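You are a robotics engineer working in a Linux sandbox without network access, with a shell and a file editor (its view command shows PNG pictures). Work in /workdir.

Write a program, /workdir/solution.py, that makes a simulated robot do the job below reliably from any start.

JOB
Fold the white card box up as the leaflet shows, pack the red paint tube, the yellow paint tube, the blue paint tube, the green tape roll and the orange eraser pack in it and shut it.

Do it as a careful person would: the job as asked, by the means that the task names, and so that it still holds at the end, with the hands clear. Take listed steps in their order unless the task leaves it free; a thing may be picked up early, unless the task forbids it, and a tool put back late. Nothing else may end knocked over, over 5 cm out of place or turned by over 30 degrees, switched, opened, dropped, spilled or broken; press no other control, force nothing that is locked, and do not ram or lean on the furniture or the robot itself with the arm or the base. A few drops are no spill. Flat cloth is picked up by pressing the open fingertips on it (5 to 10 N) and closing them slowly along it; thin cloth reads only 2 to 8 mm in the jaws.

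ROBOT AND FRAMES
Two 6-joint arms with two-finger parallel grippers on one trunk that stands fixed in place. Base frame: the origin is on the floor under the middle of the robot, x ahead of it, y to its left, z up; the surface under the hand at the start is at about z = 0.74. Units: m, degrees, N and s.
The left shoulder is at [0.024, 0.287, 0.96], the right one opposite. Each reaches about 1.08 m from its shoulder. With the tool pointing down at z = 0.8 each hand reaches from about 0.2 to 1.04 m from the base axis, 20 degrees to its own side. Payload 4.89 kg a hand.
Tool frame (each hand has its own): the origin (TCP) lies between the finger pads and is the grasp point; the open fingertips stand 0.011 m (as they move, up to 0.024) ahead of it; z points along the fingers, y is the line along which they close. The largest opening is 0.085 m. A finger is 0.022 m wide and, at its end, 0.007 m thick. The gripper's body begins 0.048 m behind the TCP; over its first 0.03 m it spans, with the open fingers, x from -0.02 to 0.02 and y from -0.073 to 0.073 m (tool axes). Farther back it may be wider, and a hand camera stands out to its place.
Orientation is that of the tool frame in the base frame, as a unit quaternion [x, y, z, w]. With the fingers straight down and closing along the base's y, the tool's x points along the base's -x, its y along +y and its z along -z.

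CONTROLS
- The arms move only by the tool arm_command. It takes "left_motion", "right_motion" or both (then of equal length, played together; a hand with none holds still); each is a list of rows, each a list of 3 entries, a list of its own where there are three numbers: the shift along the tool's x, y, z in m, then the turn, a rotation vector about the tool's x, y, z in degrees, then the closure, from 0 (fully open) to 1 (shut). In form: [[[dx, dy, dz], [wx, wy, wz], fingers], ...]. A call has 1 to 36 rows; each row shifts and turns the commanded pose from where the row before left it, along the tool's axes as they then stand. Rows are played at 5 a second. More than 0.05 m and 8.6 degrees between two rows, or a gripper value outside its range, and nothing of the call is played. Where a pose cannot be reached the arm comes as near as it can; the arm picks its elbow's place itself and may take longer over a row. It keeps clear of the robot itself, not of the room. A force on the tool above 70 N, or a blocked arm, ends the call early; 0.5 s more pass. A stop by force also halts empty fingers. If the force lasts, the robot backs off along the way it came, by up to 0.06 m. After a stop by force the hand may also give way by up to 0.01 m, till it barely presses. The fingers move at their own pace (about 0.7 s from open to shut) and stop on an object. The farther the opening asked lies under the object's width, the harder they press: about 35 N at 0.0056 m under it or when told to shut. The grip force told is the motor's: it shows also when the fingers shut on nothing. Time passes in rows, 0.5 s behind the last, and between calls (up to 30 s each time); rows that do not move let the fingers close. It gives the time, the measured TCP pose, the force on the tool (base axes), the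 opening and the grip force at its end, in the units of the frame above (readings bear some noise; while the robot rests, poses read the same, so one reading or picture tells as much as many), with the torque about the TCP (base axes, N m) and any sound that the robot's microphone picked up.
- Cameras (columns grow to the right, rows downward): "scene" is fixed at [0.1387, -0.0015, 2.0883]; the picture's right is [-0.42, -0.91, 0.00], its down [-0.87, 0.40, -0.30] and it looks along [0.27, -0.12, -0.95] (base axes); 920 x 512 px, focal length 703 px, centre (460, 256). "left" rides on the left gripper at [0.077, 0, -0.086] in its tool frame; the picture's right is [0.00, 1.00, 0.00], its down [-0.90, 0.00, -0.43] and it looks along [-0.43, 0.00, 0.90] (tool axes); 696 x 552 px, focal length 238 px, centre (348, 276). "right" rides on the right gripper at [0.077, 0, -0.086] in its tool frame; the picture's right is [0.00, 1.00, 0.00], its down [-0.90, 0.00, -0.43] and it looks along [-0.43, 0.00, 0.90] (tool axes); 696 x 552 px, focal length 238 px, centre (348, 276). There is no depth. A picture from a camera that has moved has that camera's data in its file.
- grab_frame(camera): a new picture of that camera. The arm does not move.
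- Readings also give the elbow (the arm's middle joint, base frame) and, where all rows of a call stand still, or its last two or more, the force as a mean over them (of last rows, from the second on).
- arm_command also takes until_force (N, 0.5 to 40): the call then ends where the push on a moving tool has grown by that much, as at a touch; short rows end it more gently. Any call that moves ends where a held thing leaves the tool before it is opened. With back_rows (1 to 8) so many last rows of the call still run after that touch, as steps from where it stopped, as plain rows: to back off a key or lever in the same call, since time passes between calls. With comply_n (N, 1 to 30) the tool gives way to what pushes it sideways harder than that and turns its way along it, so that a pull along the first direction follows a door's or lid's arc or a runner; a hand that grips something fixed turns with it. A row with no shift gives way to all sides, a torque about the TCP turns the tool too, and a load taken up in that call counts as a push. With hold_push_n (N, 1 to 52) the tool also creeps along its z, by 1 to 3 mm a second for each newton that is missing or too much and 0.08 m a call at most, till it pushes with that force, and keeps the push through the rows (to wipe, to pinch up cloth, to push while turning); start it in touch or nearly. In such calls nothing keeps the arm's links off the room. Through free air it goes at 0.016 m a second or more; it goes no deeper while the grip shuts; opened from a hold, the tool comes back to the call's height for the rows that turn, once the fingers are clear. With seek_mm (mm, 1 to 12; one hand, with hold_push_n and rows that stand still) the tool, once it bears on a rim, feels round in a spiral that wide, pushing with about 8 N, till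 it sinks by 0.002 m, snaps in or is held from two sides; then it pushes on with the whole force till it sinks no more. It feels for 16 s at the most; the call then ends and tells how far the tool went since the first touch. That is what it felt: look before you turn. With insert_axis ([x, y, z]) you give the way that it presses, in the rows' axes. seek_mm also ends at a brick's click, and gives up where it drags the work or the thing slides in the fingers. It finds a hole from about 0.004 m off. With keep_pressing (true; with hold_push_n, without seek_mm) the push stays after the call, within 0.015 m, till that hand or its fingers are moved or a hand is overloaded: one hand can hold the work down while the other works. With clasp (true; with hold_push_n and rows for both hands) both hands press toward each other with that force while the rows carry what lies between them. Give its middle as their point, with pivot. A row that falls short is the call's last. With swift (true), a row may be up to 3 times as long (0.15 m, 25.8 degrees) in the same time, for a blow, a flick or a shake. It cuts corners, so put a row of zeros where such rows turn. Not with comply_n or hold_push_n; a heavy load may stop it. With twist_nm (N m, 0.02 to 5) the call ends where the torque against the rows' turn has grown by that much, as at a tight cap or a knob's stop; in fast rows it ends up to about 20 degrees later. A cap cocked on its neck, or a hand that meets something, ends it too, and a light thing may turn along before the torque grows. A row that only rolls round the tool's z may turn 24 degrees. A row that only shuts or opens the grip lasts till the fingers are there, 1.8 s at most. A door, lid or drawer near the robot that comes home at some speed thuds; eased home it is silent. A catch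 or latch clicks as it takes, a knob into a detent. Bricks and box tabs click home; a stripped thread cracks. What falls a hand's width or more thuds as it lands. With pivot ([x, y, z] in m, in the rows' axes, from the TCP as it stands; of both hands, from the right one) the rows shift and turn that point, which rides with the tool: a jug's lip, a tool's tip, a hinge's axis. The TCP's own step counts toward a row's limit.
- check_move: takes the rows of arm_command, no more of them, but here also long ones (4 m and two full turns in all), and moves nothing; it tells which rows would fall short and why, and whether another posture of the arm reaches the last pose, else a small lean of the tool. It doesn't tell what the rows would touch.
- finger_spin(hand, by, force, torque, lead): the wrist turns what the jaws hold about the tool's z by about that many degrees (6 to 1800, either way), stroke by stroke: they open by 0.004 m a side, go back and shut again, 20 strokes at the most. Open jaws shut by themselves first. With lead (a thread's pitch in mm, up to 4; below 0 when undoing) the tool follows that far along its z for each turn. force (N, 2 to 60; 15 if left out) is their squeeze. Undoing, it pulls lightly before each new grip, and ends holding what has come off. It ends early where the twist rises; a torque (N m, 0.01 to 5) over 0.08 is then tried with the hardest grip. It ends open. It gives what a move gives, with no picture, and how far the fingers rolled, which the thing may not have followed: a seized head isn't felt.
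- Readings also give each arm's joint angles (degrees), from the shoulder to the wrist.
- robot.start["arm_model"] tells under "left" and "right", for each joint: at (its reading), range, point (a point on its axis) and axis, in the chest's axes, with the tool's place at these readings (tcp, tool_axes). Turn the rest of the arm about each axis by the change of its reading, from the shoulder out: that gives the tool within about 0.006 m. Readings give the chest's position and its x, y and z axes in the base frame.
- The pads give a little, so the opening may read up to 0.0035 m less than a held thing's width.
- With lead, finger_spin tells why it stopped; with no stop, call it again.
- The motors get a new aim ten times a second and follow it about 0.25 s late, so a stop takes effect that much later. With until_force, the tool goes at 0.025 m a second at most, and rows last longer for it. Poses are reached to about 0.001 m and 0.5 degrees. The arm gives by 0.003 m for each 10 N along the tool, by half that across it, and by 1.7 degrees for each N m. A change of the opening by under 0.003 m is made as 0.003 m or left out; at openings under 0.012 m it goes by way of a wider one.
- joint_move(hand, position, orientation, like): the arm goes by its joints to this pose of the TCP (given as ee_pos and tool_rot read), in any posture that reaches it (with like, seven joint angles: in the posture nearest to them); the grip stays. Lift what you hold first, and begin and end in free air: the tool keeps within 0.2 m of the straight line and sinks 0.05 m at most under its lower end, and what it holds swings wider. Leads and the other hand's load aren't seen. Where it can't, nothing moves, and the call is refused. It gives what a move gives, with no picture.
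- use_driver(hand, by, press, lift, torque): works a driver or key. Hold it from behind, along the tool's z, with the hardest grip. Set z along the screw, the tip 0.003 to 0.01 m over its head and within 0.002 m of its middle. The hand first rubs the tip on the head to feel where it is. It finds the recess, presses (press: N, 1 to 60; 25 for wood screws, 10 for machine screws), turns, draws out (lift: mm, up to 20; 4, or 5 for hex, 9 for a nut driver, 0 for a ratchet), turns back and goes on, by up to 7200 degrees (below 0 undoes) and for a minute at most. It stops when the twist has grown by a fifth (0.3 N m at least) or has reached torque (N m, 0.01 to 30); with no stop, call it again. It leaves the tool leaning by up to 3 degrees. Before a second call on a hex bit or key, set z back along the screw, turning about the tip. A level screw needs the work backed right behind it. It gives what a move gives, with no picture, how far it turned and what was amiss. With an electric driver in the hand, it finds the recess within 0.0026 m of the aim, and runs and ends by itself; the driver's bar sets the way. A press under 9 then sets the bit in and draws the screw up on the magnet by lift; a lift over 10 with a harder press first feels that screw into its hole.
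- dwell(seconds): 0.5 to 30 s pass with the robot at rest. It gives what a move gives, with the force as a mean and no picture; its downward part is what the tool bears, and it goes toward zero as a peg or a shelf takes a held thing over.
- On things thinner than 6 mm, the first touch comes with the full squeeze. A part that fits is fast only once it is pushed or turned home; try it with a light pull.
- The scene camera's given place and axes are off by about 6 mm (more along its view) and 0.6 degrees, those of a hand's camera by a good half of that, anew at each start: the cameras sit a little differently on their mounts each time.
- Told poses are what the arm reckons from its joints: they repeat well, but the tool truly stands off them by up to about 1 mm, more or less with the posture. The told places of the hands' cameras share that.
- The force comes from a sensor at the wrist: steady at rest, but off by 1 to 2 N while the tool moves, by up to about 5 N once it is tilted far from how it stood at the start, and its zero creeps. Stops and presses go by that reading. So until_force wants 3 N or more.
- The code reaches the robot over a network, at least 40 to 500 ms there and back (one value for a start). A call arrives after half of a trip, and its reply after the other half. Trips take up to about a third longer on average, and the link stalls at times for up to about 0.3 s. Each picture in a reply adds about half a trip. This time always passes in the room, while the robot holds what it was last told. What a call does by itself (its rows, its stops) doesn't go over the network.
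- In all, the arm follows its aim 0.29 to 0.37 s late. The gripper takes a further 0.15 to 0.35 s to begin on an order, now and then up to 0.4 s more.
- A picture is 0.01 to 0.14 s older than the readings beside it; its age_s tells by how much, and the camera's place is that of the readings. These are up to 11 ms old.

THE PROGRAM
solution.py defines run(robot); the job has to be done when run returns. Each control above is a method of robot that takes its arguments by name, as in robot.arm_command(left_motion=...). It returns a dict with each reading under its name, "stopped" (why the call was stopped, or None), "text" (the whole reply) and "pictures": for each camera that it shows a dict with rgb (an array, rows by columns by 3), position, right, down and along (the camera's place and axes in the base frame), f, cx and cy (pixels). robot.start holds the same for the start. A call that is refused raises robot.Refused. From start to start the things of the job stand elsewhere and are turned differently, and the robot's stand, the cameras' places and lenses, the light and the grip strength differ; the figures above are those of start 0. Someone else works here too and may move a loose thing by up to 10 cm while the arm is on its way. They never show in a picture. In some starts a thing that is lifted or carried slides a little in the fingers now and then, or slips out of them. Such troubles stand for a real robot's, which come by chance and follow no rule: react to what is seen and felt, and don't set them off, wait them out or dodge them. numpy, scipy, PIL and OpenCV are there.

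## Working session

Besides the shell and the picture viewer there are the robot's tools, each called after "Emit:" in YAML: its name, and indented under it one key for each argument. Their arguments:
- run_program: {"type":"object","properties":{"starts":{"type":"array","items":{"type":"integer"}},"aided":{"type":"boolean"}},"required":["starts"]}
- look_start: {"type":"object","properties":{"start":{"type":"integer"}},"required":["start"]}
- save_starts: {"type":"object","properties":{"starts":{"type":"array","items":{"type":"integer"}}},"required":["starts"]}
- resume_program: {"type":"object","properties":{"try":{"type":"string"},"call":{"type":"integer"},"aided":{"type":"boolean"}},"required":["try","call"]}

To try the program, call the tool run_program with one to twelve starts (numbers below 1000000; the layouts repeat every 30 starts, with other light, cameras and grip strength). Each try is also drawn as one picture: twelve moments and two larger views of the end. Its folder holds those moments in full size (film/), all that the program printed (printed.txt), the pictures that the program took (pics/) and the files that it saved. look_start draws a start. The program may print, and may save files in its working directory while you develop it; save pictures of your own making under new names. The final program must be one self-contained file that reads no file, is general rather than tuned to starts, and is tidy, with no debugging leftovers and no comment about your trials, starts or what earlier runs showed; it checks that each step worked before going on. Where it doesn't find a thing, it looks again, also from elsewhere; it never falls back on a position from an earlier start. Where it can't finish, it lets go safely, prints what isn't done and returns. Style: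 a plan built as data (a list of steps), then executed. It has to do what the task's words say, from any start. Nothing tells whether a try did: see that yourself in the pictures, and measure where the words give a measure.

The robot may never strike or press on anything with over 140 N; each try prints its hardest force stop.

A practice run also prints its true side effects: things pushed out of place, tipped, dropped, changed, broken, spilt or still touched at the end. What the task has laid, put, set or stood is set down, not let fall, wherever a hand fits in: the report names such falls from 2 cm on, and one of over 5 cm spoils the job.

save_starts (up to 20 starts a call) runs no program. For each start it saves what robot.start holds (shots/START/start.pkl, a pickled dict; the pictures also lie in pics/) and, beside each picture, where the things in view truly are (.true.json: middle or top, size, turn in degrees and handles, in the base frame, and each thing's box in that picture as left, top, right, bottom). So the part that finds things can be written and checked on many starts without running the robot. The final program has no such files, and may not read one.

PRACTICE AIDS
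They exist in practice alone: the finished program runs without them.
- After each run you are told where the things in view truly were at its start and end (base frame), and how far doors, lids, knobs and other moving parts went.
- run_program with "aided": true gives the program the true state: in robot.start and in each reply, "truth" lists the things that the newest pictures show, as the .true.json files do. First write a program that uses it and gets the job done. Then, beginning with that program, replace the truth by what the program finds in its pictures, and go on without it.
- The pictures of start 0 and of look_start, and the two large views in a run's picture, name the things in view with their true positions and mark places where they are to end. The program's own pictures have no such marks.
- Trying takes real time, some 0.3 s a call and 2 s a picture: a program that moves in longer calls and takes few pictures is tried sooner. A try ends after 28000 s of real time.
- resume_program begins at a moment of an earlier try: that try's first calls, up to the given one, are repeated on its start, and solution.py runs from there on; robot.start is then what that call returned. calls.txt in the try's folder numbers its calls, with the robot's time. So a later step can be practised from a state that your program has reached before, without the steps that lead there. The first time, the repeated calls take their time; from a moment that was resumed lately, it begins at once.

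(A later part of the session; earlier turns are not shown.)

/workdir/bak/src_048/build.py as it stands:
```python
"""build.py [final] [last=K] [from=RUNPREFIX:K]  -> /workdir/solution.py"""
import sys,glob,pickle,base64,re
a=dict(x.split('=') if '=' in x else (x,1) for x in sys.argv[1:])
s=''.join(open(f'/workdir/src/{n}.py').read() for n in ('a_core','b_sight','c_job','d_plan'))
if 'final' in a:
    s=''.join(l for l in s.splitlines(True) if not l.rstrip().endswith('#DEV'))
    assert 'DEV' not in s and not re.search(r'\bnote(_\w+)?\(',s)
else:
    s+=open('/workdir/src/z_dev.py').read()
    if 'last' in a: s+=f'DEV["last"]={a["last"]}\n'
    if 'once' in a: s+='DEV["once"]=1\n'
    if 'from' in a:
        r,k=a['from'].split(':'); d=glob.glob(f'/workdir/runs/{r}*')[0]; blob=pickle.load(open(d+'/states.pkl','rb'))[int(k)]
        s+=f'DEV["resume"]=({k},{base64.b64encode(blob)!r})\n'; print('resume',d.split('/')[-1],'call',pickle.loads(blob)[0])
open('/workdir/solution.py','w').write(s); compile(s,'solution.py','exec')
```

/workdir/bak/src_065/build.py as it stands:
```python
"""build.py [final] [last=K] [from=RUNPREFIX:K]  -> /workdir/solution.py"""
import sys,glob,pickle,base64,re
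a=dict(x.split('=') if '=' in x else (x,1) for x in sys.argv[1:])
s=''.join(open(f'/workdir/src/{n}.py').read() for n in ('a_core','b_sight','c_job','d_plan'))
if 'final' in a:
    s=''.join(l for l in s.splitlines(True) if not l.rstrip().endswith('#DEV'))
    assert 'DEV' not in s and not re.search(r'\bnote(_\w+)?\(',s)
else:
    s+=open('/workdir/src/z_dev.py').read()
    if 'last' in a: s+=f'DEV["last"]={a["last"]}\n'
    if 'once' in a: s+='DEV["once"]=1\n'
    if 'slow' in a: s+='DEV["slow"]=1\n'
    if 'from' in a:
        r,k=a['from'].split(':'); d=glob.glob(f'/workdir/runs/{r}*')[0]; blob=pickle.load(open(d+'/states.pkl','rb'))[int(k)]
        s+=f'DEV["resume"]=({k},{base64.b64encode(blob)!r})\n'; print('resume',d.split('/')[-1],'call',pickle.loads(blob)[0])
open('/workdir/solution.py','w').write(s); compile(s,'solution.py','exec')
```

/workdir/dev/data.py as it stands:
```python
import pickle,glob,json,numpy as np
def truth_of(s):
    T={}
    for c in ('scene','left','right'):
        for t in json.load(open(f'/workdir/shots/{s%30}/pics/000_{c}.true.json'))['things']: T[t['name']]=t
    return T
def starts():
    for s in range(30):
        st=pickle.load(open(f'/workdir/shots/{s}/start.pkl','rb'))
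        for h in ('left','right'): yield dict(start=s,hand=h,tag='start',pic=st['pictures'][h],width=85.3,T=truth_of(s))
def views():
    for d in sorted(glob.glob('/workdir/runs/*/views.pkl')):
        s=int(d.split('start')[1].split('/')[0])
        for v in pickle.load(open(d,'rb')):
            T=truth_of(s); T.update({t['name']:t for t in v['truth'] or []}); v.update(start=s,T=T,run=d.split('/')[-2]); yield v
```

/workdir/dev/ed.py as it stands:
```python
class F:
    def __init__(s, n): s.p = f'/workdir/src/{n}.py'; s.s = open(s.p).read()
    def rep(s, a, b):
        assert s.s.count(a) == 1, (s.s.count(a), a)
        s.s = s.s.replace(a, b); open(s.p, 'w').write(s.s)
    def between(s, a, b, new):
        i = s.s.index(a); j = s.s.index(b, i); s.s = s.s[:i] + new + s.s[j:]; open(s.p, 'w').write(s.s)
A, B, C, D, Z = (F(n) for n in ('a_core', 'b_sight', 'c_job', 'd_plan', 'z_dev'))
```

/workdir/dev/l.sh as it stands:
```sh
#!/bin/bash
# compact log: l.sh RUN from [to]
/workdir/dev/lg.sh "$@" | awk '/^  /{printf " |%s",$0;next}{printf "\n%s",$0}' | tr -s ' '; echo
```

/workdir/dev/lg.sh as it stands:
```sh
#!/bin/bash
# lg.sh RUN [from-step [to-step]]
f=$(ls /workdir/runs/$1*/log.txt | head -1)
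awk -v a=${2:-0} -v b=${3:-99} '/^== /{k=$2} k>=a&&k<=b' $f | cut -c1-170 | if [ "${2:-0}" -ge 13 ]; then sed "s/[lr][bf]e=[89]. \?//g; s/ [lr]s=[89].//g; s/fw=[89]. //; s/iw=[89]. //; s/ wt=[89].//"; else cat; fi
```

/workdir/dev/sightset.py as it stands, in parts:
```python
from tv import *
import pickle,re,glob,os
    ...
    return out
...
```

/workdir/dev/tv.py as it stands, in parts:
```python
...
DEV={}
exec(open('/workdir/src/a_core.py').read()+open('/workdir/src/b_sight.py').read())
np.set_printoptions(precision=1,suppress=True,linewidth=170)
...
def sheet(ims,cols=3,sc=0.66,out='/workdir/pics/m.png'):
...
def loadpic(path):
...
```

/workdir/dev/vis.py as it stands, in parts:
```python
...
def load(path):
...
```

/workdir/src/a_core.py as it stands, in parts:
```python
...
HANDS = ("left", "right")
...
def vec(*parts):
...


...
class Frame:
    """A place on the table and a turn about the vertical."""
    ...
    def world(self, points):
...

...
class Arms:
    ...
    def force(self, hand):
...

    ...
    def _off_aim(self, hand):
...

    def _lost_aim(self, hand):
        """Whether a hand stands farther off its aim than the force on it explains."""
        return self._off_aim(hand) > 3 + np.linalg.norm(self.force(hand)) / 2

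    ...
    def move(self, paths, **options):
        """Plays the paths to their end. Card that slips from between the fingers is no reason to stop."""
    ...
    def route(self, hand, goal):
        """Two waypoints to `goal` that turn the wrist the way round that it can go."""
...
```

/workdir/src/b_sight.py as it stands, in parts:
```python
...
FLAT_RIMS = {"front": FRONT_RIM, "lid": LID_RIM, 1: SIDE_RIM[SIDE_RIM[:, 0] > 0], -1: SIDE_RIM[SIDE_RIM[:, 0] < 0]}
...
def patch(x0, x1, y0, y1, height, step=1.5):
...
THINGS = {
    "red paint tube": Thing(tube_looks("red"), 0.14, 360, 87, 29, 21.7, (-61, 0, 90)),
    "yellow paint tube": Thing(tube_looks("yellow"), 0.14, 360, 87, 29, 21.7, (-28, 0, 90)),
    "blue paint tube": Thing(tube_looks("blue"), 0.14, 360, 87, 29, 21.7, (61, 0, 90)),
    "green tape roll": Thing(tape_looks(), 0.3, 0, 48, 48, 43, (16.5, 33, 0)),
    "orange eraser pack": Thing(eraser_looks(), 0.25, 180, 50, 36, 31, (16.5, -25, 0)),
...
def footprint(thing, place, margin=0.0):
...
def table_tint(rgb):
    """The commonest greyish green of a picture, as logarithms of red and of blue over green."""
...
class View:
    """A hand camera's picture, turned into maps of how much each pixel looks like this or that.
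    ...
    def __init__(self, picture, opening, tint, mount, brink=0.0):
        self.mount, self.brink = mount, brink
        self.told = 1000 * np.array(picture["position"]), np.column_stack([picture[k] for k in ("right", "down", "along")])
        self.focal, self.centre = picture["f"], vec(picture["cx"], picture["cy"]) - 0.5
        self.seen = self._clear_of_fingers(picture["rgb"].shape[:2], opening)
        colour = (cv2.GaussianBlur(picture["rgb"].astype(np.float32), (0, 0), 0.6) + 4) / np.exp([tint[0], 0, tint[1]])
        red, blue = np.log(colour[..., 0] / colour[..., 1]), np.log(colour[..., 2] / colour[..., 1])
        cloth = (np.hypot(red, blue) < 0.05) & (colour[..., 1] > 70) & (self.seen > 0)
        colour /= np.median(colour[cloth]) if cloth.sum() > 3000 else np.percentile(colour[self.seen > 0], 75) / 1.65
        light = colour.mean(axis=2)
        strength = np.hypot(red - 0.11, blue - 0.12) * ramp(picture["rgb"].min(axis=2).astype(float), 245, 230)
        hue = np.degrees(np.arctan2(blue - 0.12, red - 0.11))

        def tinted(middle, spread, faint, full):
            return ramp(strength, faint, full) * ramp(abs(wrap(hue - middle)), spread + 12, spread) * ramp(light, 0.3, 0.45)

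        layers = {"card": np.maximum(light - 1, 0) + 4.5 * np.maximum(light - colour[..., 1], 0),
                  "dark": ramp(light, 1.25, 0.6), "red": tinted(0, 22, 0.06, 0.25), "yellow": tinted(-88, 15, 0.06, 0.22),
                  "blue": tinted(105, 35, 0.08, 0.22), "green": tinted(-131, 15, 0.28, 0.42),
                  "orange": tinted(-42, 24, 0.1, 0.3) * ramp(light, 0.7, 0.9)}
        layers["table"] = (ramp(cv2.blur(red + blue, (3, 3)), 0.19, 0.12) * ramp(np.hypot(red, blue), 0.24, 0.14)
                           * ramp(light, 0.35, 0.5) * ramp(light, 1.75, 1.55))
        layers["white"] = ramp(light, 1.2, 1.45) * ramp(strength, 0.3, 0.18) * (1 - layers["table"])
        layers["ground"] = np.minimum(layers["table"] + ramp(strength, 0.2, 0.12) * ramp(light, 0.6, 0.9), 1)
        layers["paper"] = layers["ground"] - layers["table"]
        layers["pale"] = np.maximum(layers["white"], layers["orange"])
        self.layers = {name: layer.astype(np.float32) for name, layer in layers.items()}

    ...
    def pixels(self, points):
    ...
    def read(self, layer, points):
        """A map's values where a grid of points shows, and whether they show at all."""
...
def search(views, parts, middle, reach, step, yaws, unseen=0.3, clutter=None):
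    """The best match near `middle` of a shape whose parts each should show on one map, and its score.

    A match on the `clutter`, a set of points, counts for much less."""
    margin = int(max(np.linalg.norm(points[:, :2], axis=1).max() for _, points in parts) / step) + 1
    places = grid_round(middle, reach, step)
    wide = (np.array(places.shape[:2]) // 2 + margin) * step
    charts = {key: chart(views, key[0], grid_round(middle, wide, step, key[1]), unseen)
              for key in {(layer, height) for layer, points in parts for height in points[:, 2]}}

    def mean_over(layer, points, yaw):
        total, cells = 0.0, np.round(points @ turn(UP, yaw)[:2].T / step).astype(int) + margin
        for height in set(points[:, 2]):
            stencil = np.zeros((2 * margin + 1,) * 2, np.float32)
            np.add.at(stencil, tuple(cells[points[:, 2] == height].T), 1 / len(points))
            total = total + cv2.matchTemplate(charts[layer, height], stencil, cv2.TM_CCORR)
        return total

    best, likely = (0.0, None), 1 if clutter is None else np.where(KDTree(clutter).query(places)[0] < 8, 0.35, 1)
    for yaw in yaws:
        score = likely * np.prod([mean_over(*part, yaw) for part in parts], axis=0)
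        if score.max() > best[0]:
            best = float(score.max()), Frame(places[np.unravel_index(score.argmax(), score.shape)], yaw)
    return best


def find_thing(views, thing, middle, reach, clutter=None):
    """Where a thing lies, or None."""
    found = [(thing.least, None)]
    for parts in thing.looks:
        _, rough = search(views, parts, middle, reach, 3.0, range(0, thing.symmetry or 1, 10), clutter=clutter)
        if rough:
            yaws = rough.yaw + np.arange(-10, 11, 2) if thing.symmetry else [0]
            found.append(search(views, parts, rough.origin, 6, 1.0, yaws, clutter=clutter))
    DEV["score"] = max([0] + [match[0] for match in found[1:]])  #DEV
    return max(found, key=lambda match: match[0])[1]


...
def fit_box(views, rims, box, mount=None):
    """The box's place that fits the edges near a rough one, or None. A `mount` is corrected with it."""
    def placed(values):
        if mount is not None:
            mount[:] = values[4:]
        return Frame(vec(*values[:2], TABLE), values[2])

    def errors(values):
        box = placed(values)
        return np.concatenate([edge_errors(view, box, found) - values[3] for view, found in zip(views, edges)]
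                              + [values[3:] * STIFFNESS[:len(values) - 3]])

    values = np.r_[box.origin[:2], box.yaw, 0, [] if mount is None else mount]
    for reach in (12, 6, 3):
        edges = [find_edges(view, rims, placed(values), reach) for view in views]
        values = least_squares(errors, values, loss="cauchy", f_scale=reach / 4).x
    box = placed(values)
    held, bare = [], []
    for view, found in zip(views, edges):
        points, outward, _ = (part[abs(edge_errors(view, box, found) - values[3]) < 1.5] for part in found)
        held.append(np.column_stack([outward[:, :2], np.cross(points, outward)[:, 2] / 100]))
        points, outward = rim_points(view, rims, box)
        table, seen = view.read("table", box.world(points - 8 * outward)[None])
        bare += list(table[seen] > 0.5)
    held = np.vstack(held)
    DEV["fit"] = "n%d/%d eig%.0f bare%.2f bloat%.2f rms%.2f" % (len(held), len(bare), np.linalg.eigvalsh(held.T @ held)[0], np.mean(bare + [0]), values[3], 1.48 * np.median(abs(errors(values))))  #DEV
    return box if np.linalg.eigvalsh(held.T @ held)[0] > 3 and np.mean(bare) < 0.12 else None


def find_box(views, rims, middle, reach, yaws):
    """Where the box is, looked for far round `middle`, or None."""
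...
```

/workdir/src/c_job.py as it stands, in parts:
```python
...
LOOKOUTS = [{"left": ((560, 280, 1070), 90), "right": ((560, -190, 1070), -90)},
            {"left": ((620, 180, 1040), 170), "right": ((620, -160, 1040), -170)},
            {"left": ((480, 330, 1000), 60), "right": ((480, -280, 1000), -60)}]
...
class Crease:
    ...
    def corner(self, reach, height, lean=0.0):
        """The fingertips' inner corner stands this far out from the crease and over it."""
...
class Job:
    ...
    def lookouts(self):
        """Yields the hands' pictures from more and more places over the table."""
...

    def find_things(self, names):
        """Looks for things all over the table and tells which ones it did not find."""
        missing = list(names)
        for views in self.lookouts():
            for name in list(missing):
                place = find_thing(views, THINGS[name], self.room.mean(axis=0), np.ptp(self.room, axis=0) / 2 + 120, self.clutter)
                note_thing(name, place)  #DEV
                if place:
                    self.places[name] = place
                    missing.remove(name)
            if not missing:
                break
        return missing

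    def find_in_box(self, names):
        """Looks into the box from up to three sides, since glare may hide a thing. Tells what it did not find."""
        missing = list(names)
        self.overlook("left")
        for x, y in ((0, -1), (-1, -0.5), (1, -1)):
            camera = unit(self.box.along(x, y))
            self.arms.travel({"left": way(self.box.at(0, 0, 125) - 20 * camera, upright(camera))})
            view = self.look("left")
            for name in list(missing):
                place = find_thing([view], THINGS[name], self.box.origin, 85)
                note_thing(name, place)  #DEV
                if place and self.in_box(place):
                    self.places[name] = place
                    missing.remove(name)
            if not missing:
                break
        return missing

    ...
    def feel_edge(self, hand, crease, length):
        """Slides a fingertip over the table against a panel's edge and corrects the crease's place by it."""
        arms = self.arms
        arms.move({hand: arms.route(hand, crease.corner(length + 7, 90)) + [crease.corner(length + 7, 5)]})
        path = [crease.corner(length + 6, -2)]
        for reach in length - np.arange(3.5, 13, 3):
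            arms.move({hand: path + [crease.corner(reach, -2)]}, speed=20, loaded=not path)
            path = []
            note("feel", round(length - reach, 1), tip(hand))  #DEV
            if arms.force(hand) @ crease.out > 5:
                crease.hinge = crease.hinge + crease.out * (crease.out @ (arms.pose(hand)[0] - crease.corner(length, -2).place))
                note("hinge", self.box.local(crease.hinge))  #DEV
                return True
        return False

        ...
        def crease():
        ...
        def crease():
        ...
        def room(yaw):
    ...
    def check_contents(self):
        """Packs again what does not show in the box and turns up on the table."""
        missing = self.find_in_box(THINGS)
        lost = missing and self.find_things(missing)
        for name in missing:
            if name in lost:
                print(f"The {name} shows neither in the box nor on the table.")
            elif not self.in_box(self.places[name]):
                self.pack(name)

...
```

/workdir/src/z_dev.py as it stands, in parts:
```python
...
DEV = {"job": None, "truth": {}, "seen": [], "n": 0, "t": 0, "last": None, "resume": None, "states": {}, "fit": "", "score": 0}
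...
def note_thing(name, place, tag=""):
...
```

View /workdir/pics/m.png

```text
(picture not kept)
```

```bash
cd /workdir; F='s/(lbe|lfe|ls|rbe|rfe|rs|fw|iw|wt)=-?[0-9]+ ?//g'; dev/l.sh 069_start14 14 15 | grep -v "sight\|!!\|restore" | sed -E "$F" | cut -c1-150 | head -22; dev/l.sh 069_start19 20 24 | grep -oE "(blu|ora|yel) +(put)? *(None|\([^)]*\)) [0-9.]+ true( \([^)]*\) z[0-9]+ tilt[0-9]+)?" | tail -9; dev/l.sh 069_start21 3 4 | grep -B1 FAILED | cut -c1-250;  dev/l.sh 069_start22 18 19 | grep -B1 FAILED | cut -c1-250
```

```text
== 14 stand the back wall and the lid up @call 186 t=439
[192] hold left l tip(56.6 -18.0 8.7) e(-0.2 0.9 11.3) F(1.8 -2.8 27.6) w0.0
[198] feel 3.5 r tip(51.0 285.8 2.5) e(-1.0 0.3 3.0) F(-1.0 1.6 0.2) w0.0
[199] feel 6.5 r tip(51.7 283.2 2.2) e(-0.3 0.7 2.7) F(-0.8 1.5 1.8) w0.0
[200] feel 9.5 r tip(51.0 280.1 2.4) e(-1.0 0.6 2.9) F(-0.7 2.0 1.7) w0.0
[201] feel 12.5 r tip(50.9 277.0 2.4) e(-1.1 0.5 2.9) F(-0.6 1.2 1.4) w0.0
[204] back | true (0.4 -2.0 0.3) 
[207] astride r tip(16.6 90.2 153.0) e(-0.5 0.2 0.8) F(-0.1 1.2 0.4) w19.6 | true (0.4 -2.0 0.3) 
[208] taken r tip(17.4 90.5 152.2) e(0.4 0.6 -0.1) F(-0.5 1.6 0.5) w0.0 23.0 | true (0.4 -2.0 0.3) 
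[208] FAILED the lid is not between the fingers
[216] hold left l tip(57.1 -18.0 8.7) e(0.4 0.8 11.3) F(1.5 -2.4 27.7) w0.0
[221] astride r tip(17.4 90.3 152.2) e(0.5 0.1 -0.1) F(-0.4 1.1 0.0) w19.9 | true (-0.6 -3.0 0.3) 
[222] taken r tip(17.4 90.3 151.7) e(0.2 0.3 -0.5) F(-0.4 0.8 -0.5) w0.0 22.1 | true (-0.6 -3.0 0.3) 
[225] astride r tip(16.8 90.2 152.6) e(-0.1 0.1 0.4) F(-0.8 1.2 0.2) w19.2 | true (-0.6 -3.0 0.3) 
[226] taken r tip(16.8 89.6 151.8) e(-0.2 -0.4 -0.5) F(-1.1 1.7 0.2) w0.0 21.3 | true (-0.6 -3.0 0.3) 
[230] feel 3.5 r tip(51.7 287.5 -0.4) e(-0.3 2.0 0.1) F(-1.7 7.7 -0.1) w0.0
[230] hinge [ 52. 112.3 1.5]
[231] first r tip(52.3 266.0 80.9) e(0.5 3.3 2.3) F(-2.0 9.6 3.9) w0.0 | true (-0.6 -3.0 0.3) bw=3 lf=4
[235] back | true (-0.6 -3.0 0.3) bw=24 lf=1
[238] astride r tip(17.1 89.6 152.3) e(0.1 -0.4 0.1) F(0.6 1.8 1.2) w19.9 | true (-0.6 -3.0 0.3) bw=59 l=28 lf=1
[239] taken r tip(17.0 90.5 152.4) e(0.1 0.5 0.2) F(0.7 0.6 1.6) w3.2 23.0 | true (-0.6 -3.0 0.3) bw=60 l=30 lf=1
ora put (409.6 -31.8 90.0) 0.69 true (-4.2 -0.4 0.0) z3 tilt0
yel None 0.06 true
blu (432.8 -79.5 -2.0) 0.30 true (-1.8 0.4 -1.0) z3 tilt0
ora (406.8 -13.5 168.0) 0.35 true (-7.8 21.3 -78.0) z3 tilt0
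yel None 0.05 true
yel None 0.06 true
yel None 0.13 true
yel None 0.09 true
yel None 0.09 true
[55] gripped r tip(-243.8 25.5 1.2) e(0.0 0.0 -0.1) F(0.1 0.4 0.3) w21.8 0.0 | yel (402.9 98.3 236.0) 0.62 true (72.5 16.5 5.0) z0 tilt0
[55] FAILED the yellow paint tube is not between the fingers | red (447.9 -206.7 262.0) 0.45 true (-1.4 -2.1 1.0) z0 tilt0 | yel (375.9 25.3 240.0) 0.36 true (-3.2 -1.7 1.0) z0 tilt0 | blu (390.9 323.3 158.0) 0.51 true (-0.2 0.3 0.0) z0 tilt0 | gre (
[253] gripped l tip(-244.6 -73.0 1.3) e(-0.1 -0.1 -0.1) F(-0.9 0.2 0.4) w21.2 0.0 | red (366.3 283.2 112.0) 0.61 true (14.7 -94.0 -20.0) z0 tilt0
[253] FAILED the red paint tube is not between the fingers
```

```bash
cd /workdir/dev; cat > /tmp/x.py <<'E'
from sightset import *
d='/workdir/runs/069_start26'
P=sorted(glob.glob(d+'/pics/*.png'))[3:9]
T={};rims=np.vstack(list(FLAT_RIMS.values())); ims=[]
for f in P:
    p=loadpic(f); h=f.split('_')[-1]; T.setdefault(h,table_tint(p['rgb'])); v=View(p,0,T[h],np.zeros(6))
    b=fit_box([v],rims,Frame(vec(678,50,740),-91)); print(h,b and (b.origin,round(b.yaw,1)),DEV['fit'])
d='/workdir/runs/069_start19'
st=pickle.loads(pickle.load(open(d+'/states.pkl','rb'))[23])[1]; n0=pickle.loads(pickle.load(open(d+'/states.pkl','rb'))[23])[0]
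grabs=[int(l.split()[0]) for l in open(d+'/calls.txt') if 'grab_frame' in l]; pics=sorted(glob.glob(d+'/pics/*.png'))[3:]
sel=[p for g,p in zip(grabs,pics) if g>n0][1:4]
for f in sel:
    p=loadpic(f); v=View(p,0,st['tints']['left'],st['mounts']['left']); u=np.int32(v.pixels(vec(433,-18,750)))
    c=np.s_[max(u[1]-110,0):max(u[1]-110,0)+220,u[0]-130:u[0]+130]
    ims+=[p['rgb'][c],v.layers['yellow'][c],v.layers['ground'][c],v.layers['dark'][c]]
sheet(ims,4,1.1)
E
PYTHONPATH=/workdir/dev:$PYTHONPATH python3 /tmp/x.py
```

```text
left.png (array([671.1,  51.1, 740. ]), -91.0) n134/138 eig50 bare0.00 bloat-2.52 rms0.26
right.png (array([677.5,  49.5, 740. ]), -91.0) n133/135 eig49 bare0.00 bloat-2.39 rms0.28
left.png (array([679.1,  49.8, 740. ]), -91.1) n145/147 eig43 bare0.00 bloat-1.58 rms0.25
right.png (array([682.4,  42.4, 740. ]), -91.0) n148/151 eig46 bare0.00 bloat-2.59 rms0.17
left.png (array([669.3,  54.3, 740. ]), -90.7) n162/193 eig44 bare0.09 bloat-2.76 rms0.11
right.png (array([674. ,  47.1, 740. ]), -91.1) n150/177 eig34 bare0.00 bloat-2.56 rms0.17
```

View /workdir/pics/m.png

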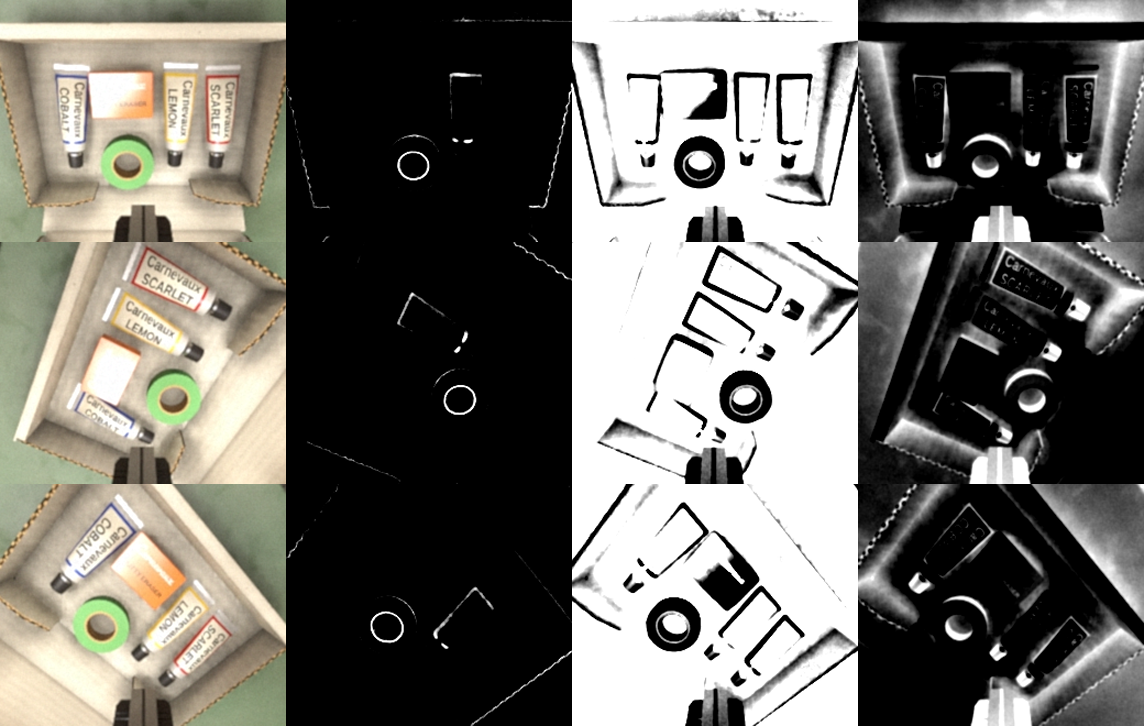

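```bash
cd /workdir/dev; cat > boxset.py <<'E'
from sightset import *
def inbox(run):
    d='/workdir/runs/'+run; S=pickle.load(open(d+'/states.pkl','rb'))
    if 23 not in S: return []
    n0,st,_=pickle.loads(S[23])
    grabs=[int(l.split()[0]) for l in open(d+'/calls.txt') if 'grab_frame' in l]; pics=sorted(glob.glob(d+'/pics/*.png'))[3:]
    f=[p for g,p in zip(grabs,pics) if g>n0][1]
    return [(run,loadpic(f),st)]
RUNS=[os.path.basename(r) for r in sorted(glob.glob('/workdir/runs/06[589]_*')+glob.glob('/workdir/runs/0[7-9]*'))]
E
cat > /tmp/x.py <<'E'
from boxset import *
for run,p,st in [x for r in RUNS for x in inbox(r)]:
    v=View(p,0,st['tints']['left'],st['mounts']['left']); box=Frame(*st['box'][1:]); t=st['tints']['left']
    c=(cv2.GaussianBlur(p['rgb'].astype(np.float32),(0,0),0.6)+4)/np.exp([t[0],0,t[1]])
    r,b=np.log(c[...,0]/c[...,1]),np.log(c[...,2]/c[...,1])
    def at(pts): u=np.int32(v.pixels(pts)); return r[u[:,1],u[:,0]],b[u[:,1],u[:,0]]
    R,B=at(box.world(patch(-43,-14,-30,30,12,0.5))); k=B<np.percentile(B,6)
    h=np.degrees(np.arctan2(B[k]-.12,R[k]-.11)); s=np.hypot(B[k]-.12,R[k]-.11)
    fr,fb=at(box.world(patch(-40,60,-56,-50,3)))
    cl=(np.hypot(r,b)<0.12)&(v.seen>0)
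    sc=[]
    for n in THINGS: find_thing([v],THINGS[n],box.origin,85); sc.append(round(DEV['score'],2))
    print(run[4:],'hue %.0f str %.2f floor %.2f %.2f table %.2f %.2f'%(np.median(h),np.median(s),np.median(fr),np.median(fb),np.median(r[cl]),np.median(b[cl])),sc)
E
PYTHONPATH=/workdir/dev:$PYTHONPATH python3 /tmp/x.py
```

```text
start0 hue -73 str 0.52 floor 0.17 0.12 table 0.00 0.01 [0.34, 0.3, 0.31, 0.95, 0.26]
start10 hue -73 str 0.33 floor 0.17 0.11 table 0.01 0.01 [0.51, 0.13, 0.3, 0.87, 0.27]
start16 hue -71 str 0.39 floor 0.16 0.12 table -0.00 0.00 [0.29, 0.19, 0.37, 0.93, 0.29]
start2 hue -67 str 0.30 floor 0.16 0.11 table 0.00 0.01 [0.4, 0.06, 0.32, 0.94, 0.37]
start24 hue -73 str 0.48 floor 0.16 0.10 table 0.00 -0.00 [0.48, 0.11, 0.32, 0.93, 0.38]
start11 hue -76 str 0.53 floor 0.15 0.12 table 0.00 0.02 [0.43, 0.18, 0.4, 0.93, 0.36]
start13 hue -78 str 0.47 floor 0.17 0.10 table 0.00 -0.00 [0.34, 0.16, 0.41, 0.93, 0.22]
start29 hue -73 str 0.33 floor 0.16 0.11 table 0.00 0.02 [0.51, 0.14, 0.35, 0.94, 0.28]
start9 hue -68 str 0.40 floor 0.18 0.11 table 0.01 0.01 [0.42, 0.15, 0.4, 0.88, 0.35]
start14 hue -76 str 0.49 floor 0.18 0.12 table 0.02 0.01 [0.51, 0.16, 0.4, 0.86, 0.3]
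start19 hue -62 str 0.29 floor 0.17 0.13 table 0.01 0.02 [0.51, 0.06, 0.3, 0.91, 0.35]
start20 hue -76 str 0.60 floor 0.17 0.11 table 0.01 0.01 [0.35, 0.19, 0.38, 0.91, 0.27]
start21 hue -77 str 0.58 floor 0.17 0.12 table 0.00 0.01 [0.38, 0.17, 0.31, 0.93, 0.29]
start22 hue -72 str 0.57 floor 0.17 0.13 table 0.01 0.02 [0.48, 0.17, 0.35, 0.93, 0.37]
```

```bash
cd /workdir/dev; cat > /tmp/x.py <<'E'
from boxset import *
import tv
src=open('/workdir/src/b_sight.py').read()
def table_views(run,k):
    d='/workdir/runs/'+run; S=pickle.load(open(d+'/states.pkl','rb'))
    if k not in S: return None
    n0,st,_=pickle.loads(S[k])
    grabs=[int(l.split()[0]) for l in open(d+'/calls.txt') if 'grab_frame' in l]; pics=sorted(glob.glob(d+'/pics/*.png'))[3:]
    return [(loadpic(p),p.split('_')[-1][:-4]) for g,p in zip(grabs,pics) if g>n0][:2],st
T=THINGS['yellow paint tube']
for par in ("-88, 15, 0.06, 0.22","-82, 20, 0.06, 0.22","-80, 22, 0.07, 0.22"):
    exec(src.replace("-88, 15, 0.06, 0.22",par),vars(tv)); tp=[];fp=[];ib=[]
    for run in RUNS:
        x=table_views(run,3)
        if not x: continue
        P,st=x; V=[tv.View(p,0,st['tints'][h],st['mounts'][h],st['room'][0,0]) for p,h in P]
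        a=(V,T,st['room'].mean(0),np.ptp(st['room'],axis=0)/2+120,st['clutter'])
        r=tv.find_thing(*a); tp.append(DEV['score'])
        if r:
            for v in V: cv2.fillPoly(v.layers['yellow'],[np.int32(np.clip(v.pixels(footprint(T,r,10)),-999,1999))],0)
        tv.find_thing(*a); fp.append(DEV['score'])
        for _,p,st in inbox(run):
            tv.find_thing([tv.View(p,0,st['tints']['left'],st['mounts']['left'])],T,st['box'][1],85); ib.append(DEV['score'])
    print(par,'true',np.round(sorted(tp)[:4],2).tolist(),'false',np.round(sorted(fp)[-4:],2).tolist(),'in box',np.round(sorted(ib)[:4],2).tolist())
E
PYTHONPATH=/workdir/dev:$PYTHONPATH python3 /tmp/x.py
```

```text
-88, 15, 0.06, 0.22 true [0.26, 0.26, 0.33, 0.35] false [0.1, 0.11, 0.11, 0.16] in box [0.06, 0.06, 0.11, 0.13]
-82, 20, 0.06, 0.22 true [0.26, 0.26, 0.33, 0.36] false [0.14, 0.14, 0.14, 0.21] in box [0.14, 0.15, 0.15, 0.18]
-80, 22, 0.07, 0.22 true [0.25, 0.25, 0.32, 0.35] false [0.14, 0.15, 0.16, 0.23] in box [0.16, 0.17, 0.17, 0.19]
```

```bash
cd /workdir/dev; python3 - <<'E'
from ed import *
B.rep('tinted(-88, 15, 0.06, 0.22)','tinted(-82, 20, 0.06, 0.22)')
B.rep("box.world(points - 8 * outward)","box.world(points - 14 * outward)")
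B.rep('''    best, likely = (0.0, None), 1 if clutter is None else np.where(KDTree(clutter).query(places)[0] < 8, 0.35, 1)
''','''    best, likely = (0.0, None), places[..., 0] > views[0].brink - 8
    if clutter is not None:
        likely = likely * np.where(KDTree(clutter).query(places)[0] < 8, 0.35, 1)
''')
B.rep('''def find_thing(views, thing, middle, reach, clutter=None):
    """Where a thing lies, or None."""
    found = [(thing.least, None)]''','''def find_thing(views, thing, middle, reach, clutter=None, strict=False):
    """Where a thing lies, or None."""
    found = [(thing.least * (1.7 if strict else 1), None)]''')
C.between('    def find_things(self','    def find_in_box(self','''    def find_things(self, names, strict=False):
        """Looks for things all over the table and tells which ones it did not find.

        A faint match counts only once there is no place left to look from, and never if `strict`."""
        missing, reach = list(names), np.ptp(self.room, axis=0) / 2 + 120
        for views in self.lookouts():
            for name in list(missing):
                place = find_thing(views, THINGS[name], self.room.mean(axis=0), reach, self.clutter,
                                   strict or len(views) < len(HANDS) * len(LOOKOUTS))
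                note_thing(name, place)  #DEV
                if place:
                    self.places[name] = place
                    missing.remove(name)
            if not missing:
                break
        return missing

''')
C.rep("lost = missing and self.find_things(missing)","lost = missing and self.find_things(missing, strict=True)")
A.rep('''        return self._off_aim(hand) > 3 + np.linalg.norm(self.force(hand)) / 2''','''        force = np.linalg.norm(self.force(hand))
        return self._off_aim(hand) > np.clip(force, 2, 3 + force / 2)''')
C.rep('''        arms.move({hand: arms.route(hand, crease.corner(length + 7, 90)) + [crease.corner(length + 7, 5)]})
        path = [crease.corner(length + 6, -2)]
        for reach in length - np.arange(3.5, 13, 3):
            arms.move({hand: path + [crease.corner(reach, -2)]}, speed=20, loaded=not path)
            path = []
''','''        arms.move({hand: arms.route(hand, crease.corner(length + 7, 90)) + [crease.corner(length + 7, 5)]})
        arms.move({hand: [crease.corner(length + 6, -2)]}, speed=20)
        for reach in length - np.arange(3.5, 13, 3):
            arms.move({hand: [crease.corner(reach, -2)]}, speed=20, loaded=True)
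''')
E
cat > /tmp/x.py <<'E'
from boxset import *
rims=np.vstack(list(FLAT_RIMS.values()))
for d in sorted(glob.glob('/workdir/runs/06[589]_*')):
    P=sorted(glob.glob(d+'/pics/*.png'))[3:5]; V=[View(p,0,table_tint(p['rgb']),np.zeros(6)) for p in map(loadpic,P)]
    b=find_box(V,rims,vec(580,0),320,range(0,360,4)); print(d[-7:],bool(b),DEV['fit'][-30:],end=' | ')
E
PYTHONPATH=/workdir/dev:$PYTHONPATH python3 /tmp/x.py;  PYTHONPATH=/workdir/dev:$PYTHONPATH python3 sighttest.py; cd ..; grep -h "\] mount" runs/06[589]*/log.txt | cut -d' ' -f3-9 | tr -d '[],' | awk '{for(i=2;i<=7;i++){s[i]+=$i*$i; if($i*$i>m[i])m[i]=$i*$i};n++}END{for(i=2;i<=7;i++)printf "%.2f/%.2f ",sqrt(s[i]/n),sqrt(m[i]);print ""}'; python3 src/build.py
```

```text
_start0 True g79 bare0.00 bloat2.07 rms0.46 | start10 True g72 bare0.00 bloat2.56 rms0.30 | start16 True g68 bare0.00 bloat2.42 rms0.55 | _start2 True g93 bare0.00 bloat1.05 rms1.15 | start24 True g86 bare0.00 bloat0.65 rms0.71 | start29 True 110 bare0.00 bloat2.02 rms0.39 | start11 True 92 bare0.00 bloat-0.84 rms0.54 | start12 True 58 bare0.00 bloat-0.09 rms0.91 | start13 True 11 bare0.00 bloat-1.44 rms0.60 | start14 True 54 bare0.00 bloat-1.01 rms0.59 | start29 True 110 bare0.00 bloat2.02 rms0.42 | _start9 True g69 bare0.00 bloat1.21 rms0.69 | start14 True 54 bare0.00 bloat-1.01 rms0.58 | start19 True 72 bare0.00 bloat-0.41 rms0.71 | start20 True g91 bare0.00 bloat0.69 rms0.57 | start21 True 101 bare0.00 bloat1.72 rms0.56 | start22 True g85 bare0.00 bloat2.04 rms0.72 | start26 True 55 bare0.00 bloat-2.18 rms0.37 | Counter({'.': 479, 'X': 1}) 0.06289423207441966
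bloat [-1.  -0.7 -0.2  0.7  1.2]
0.21/0.67 0.22/0.50 0.25/0.65 2.05/5.07 2.28/6.33 3.71/10.45 
```

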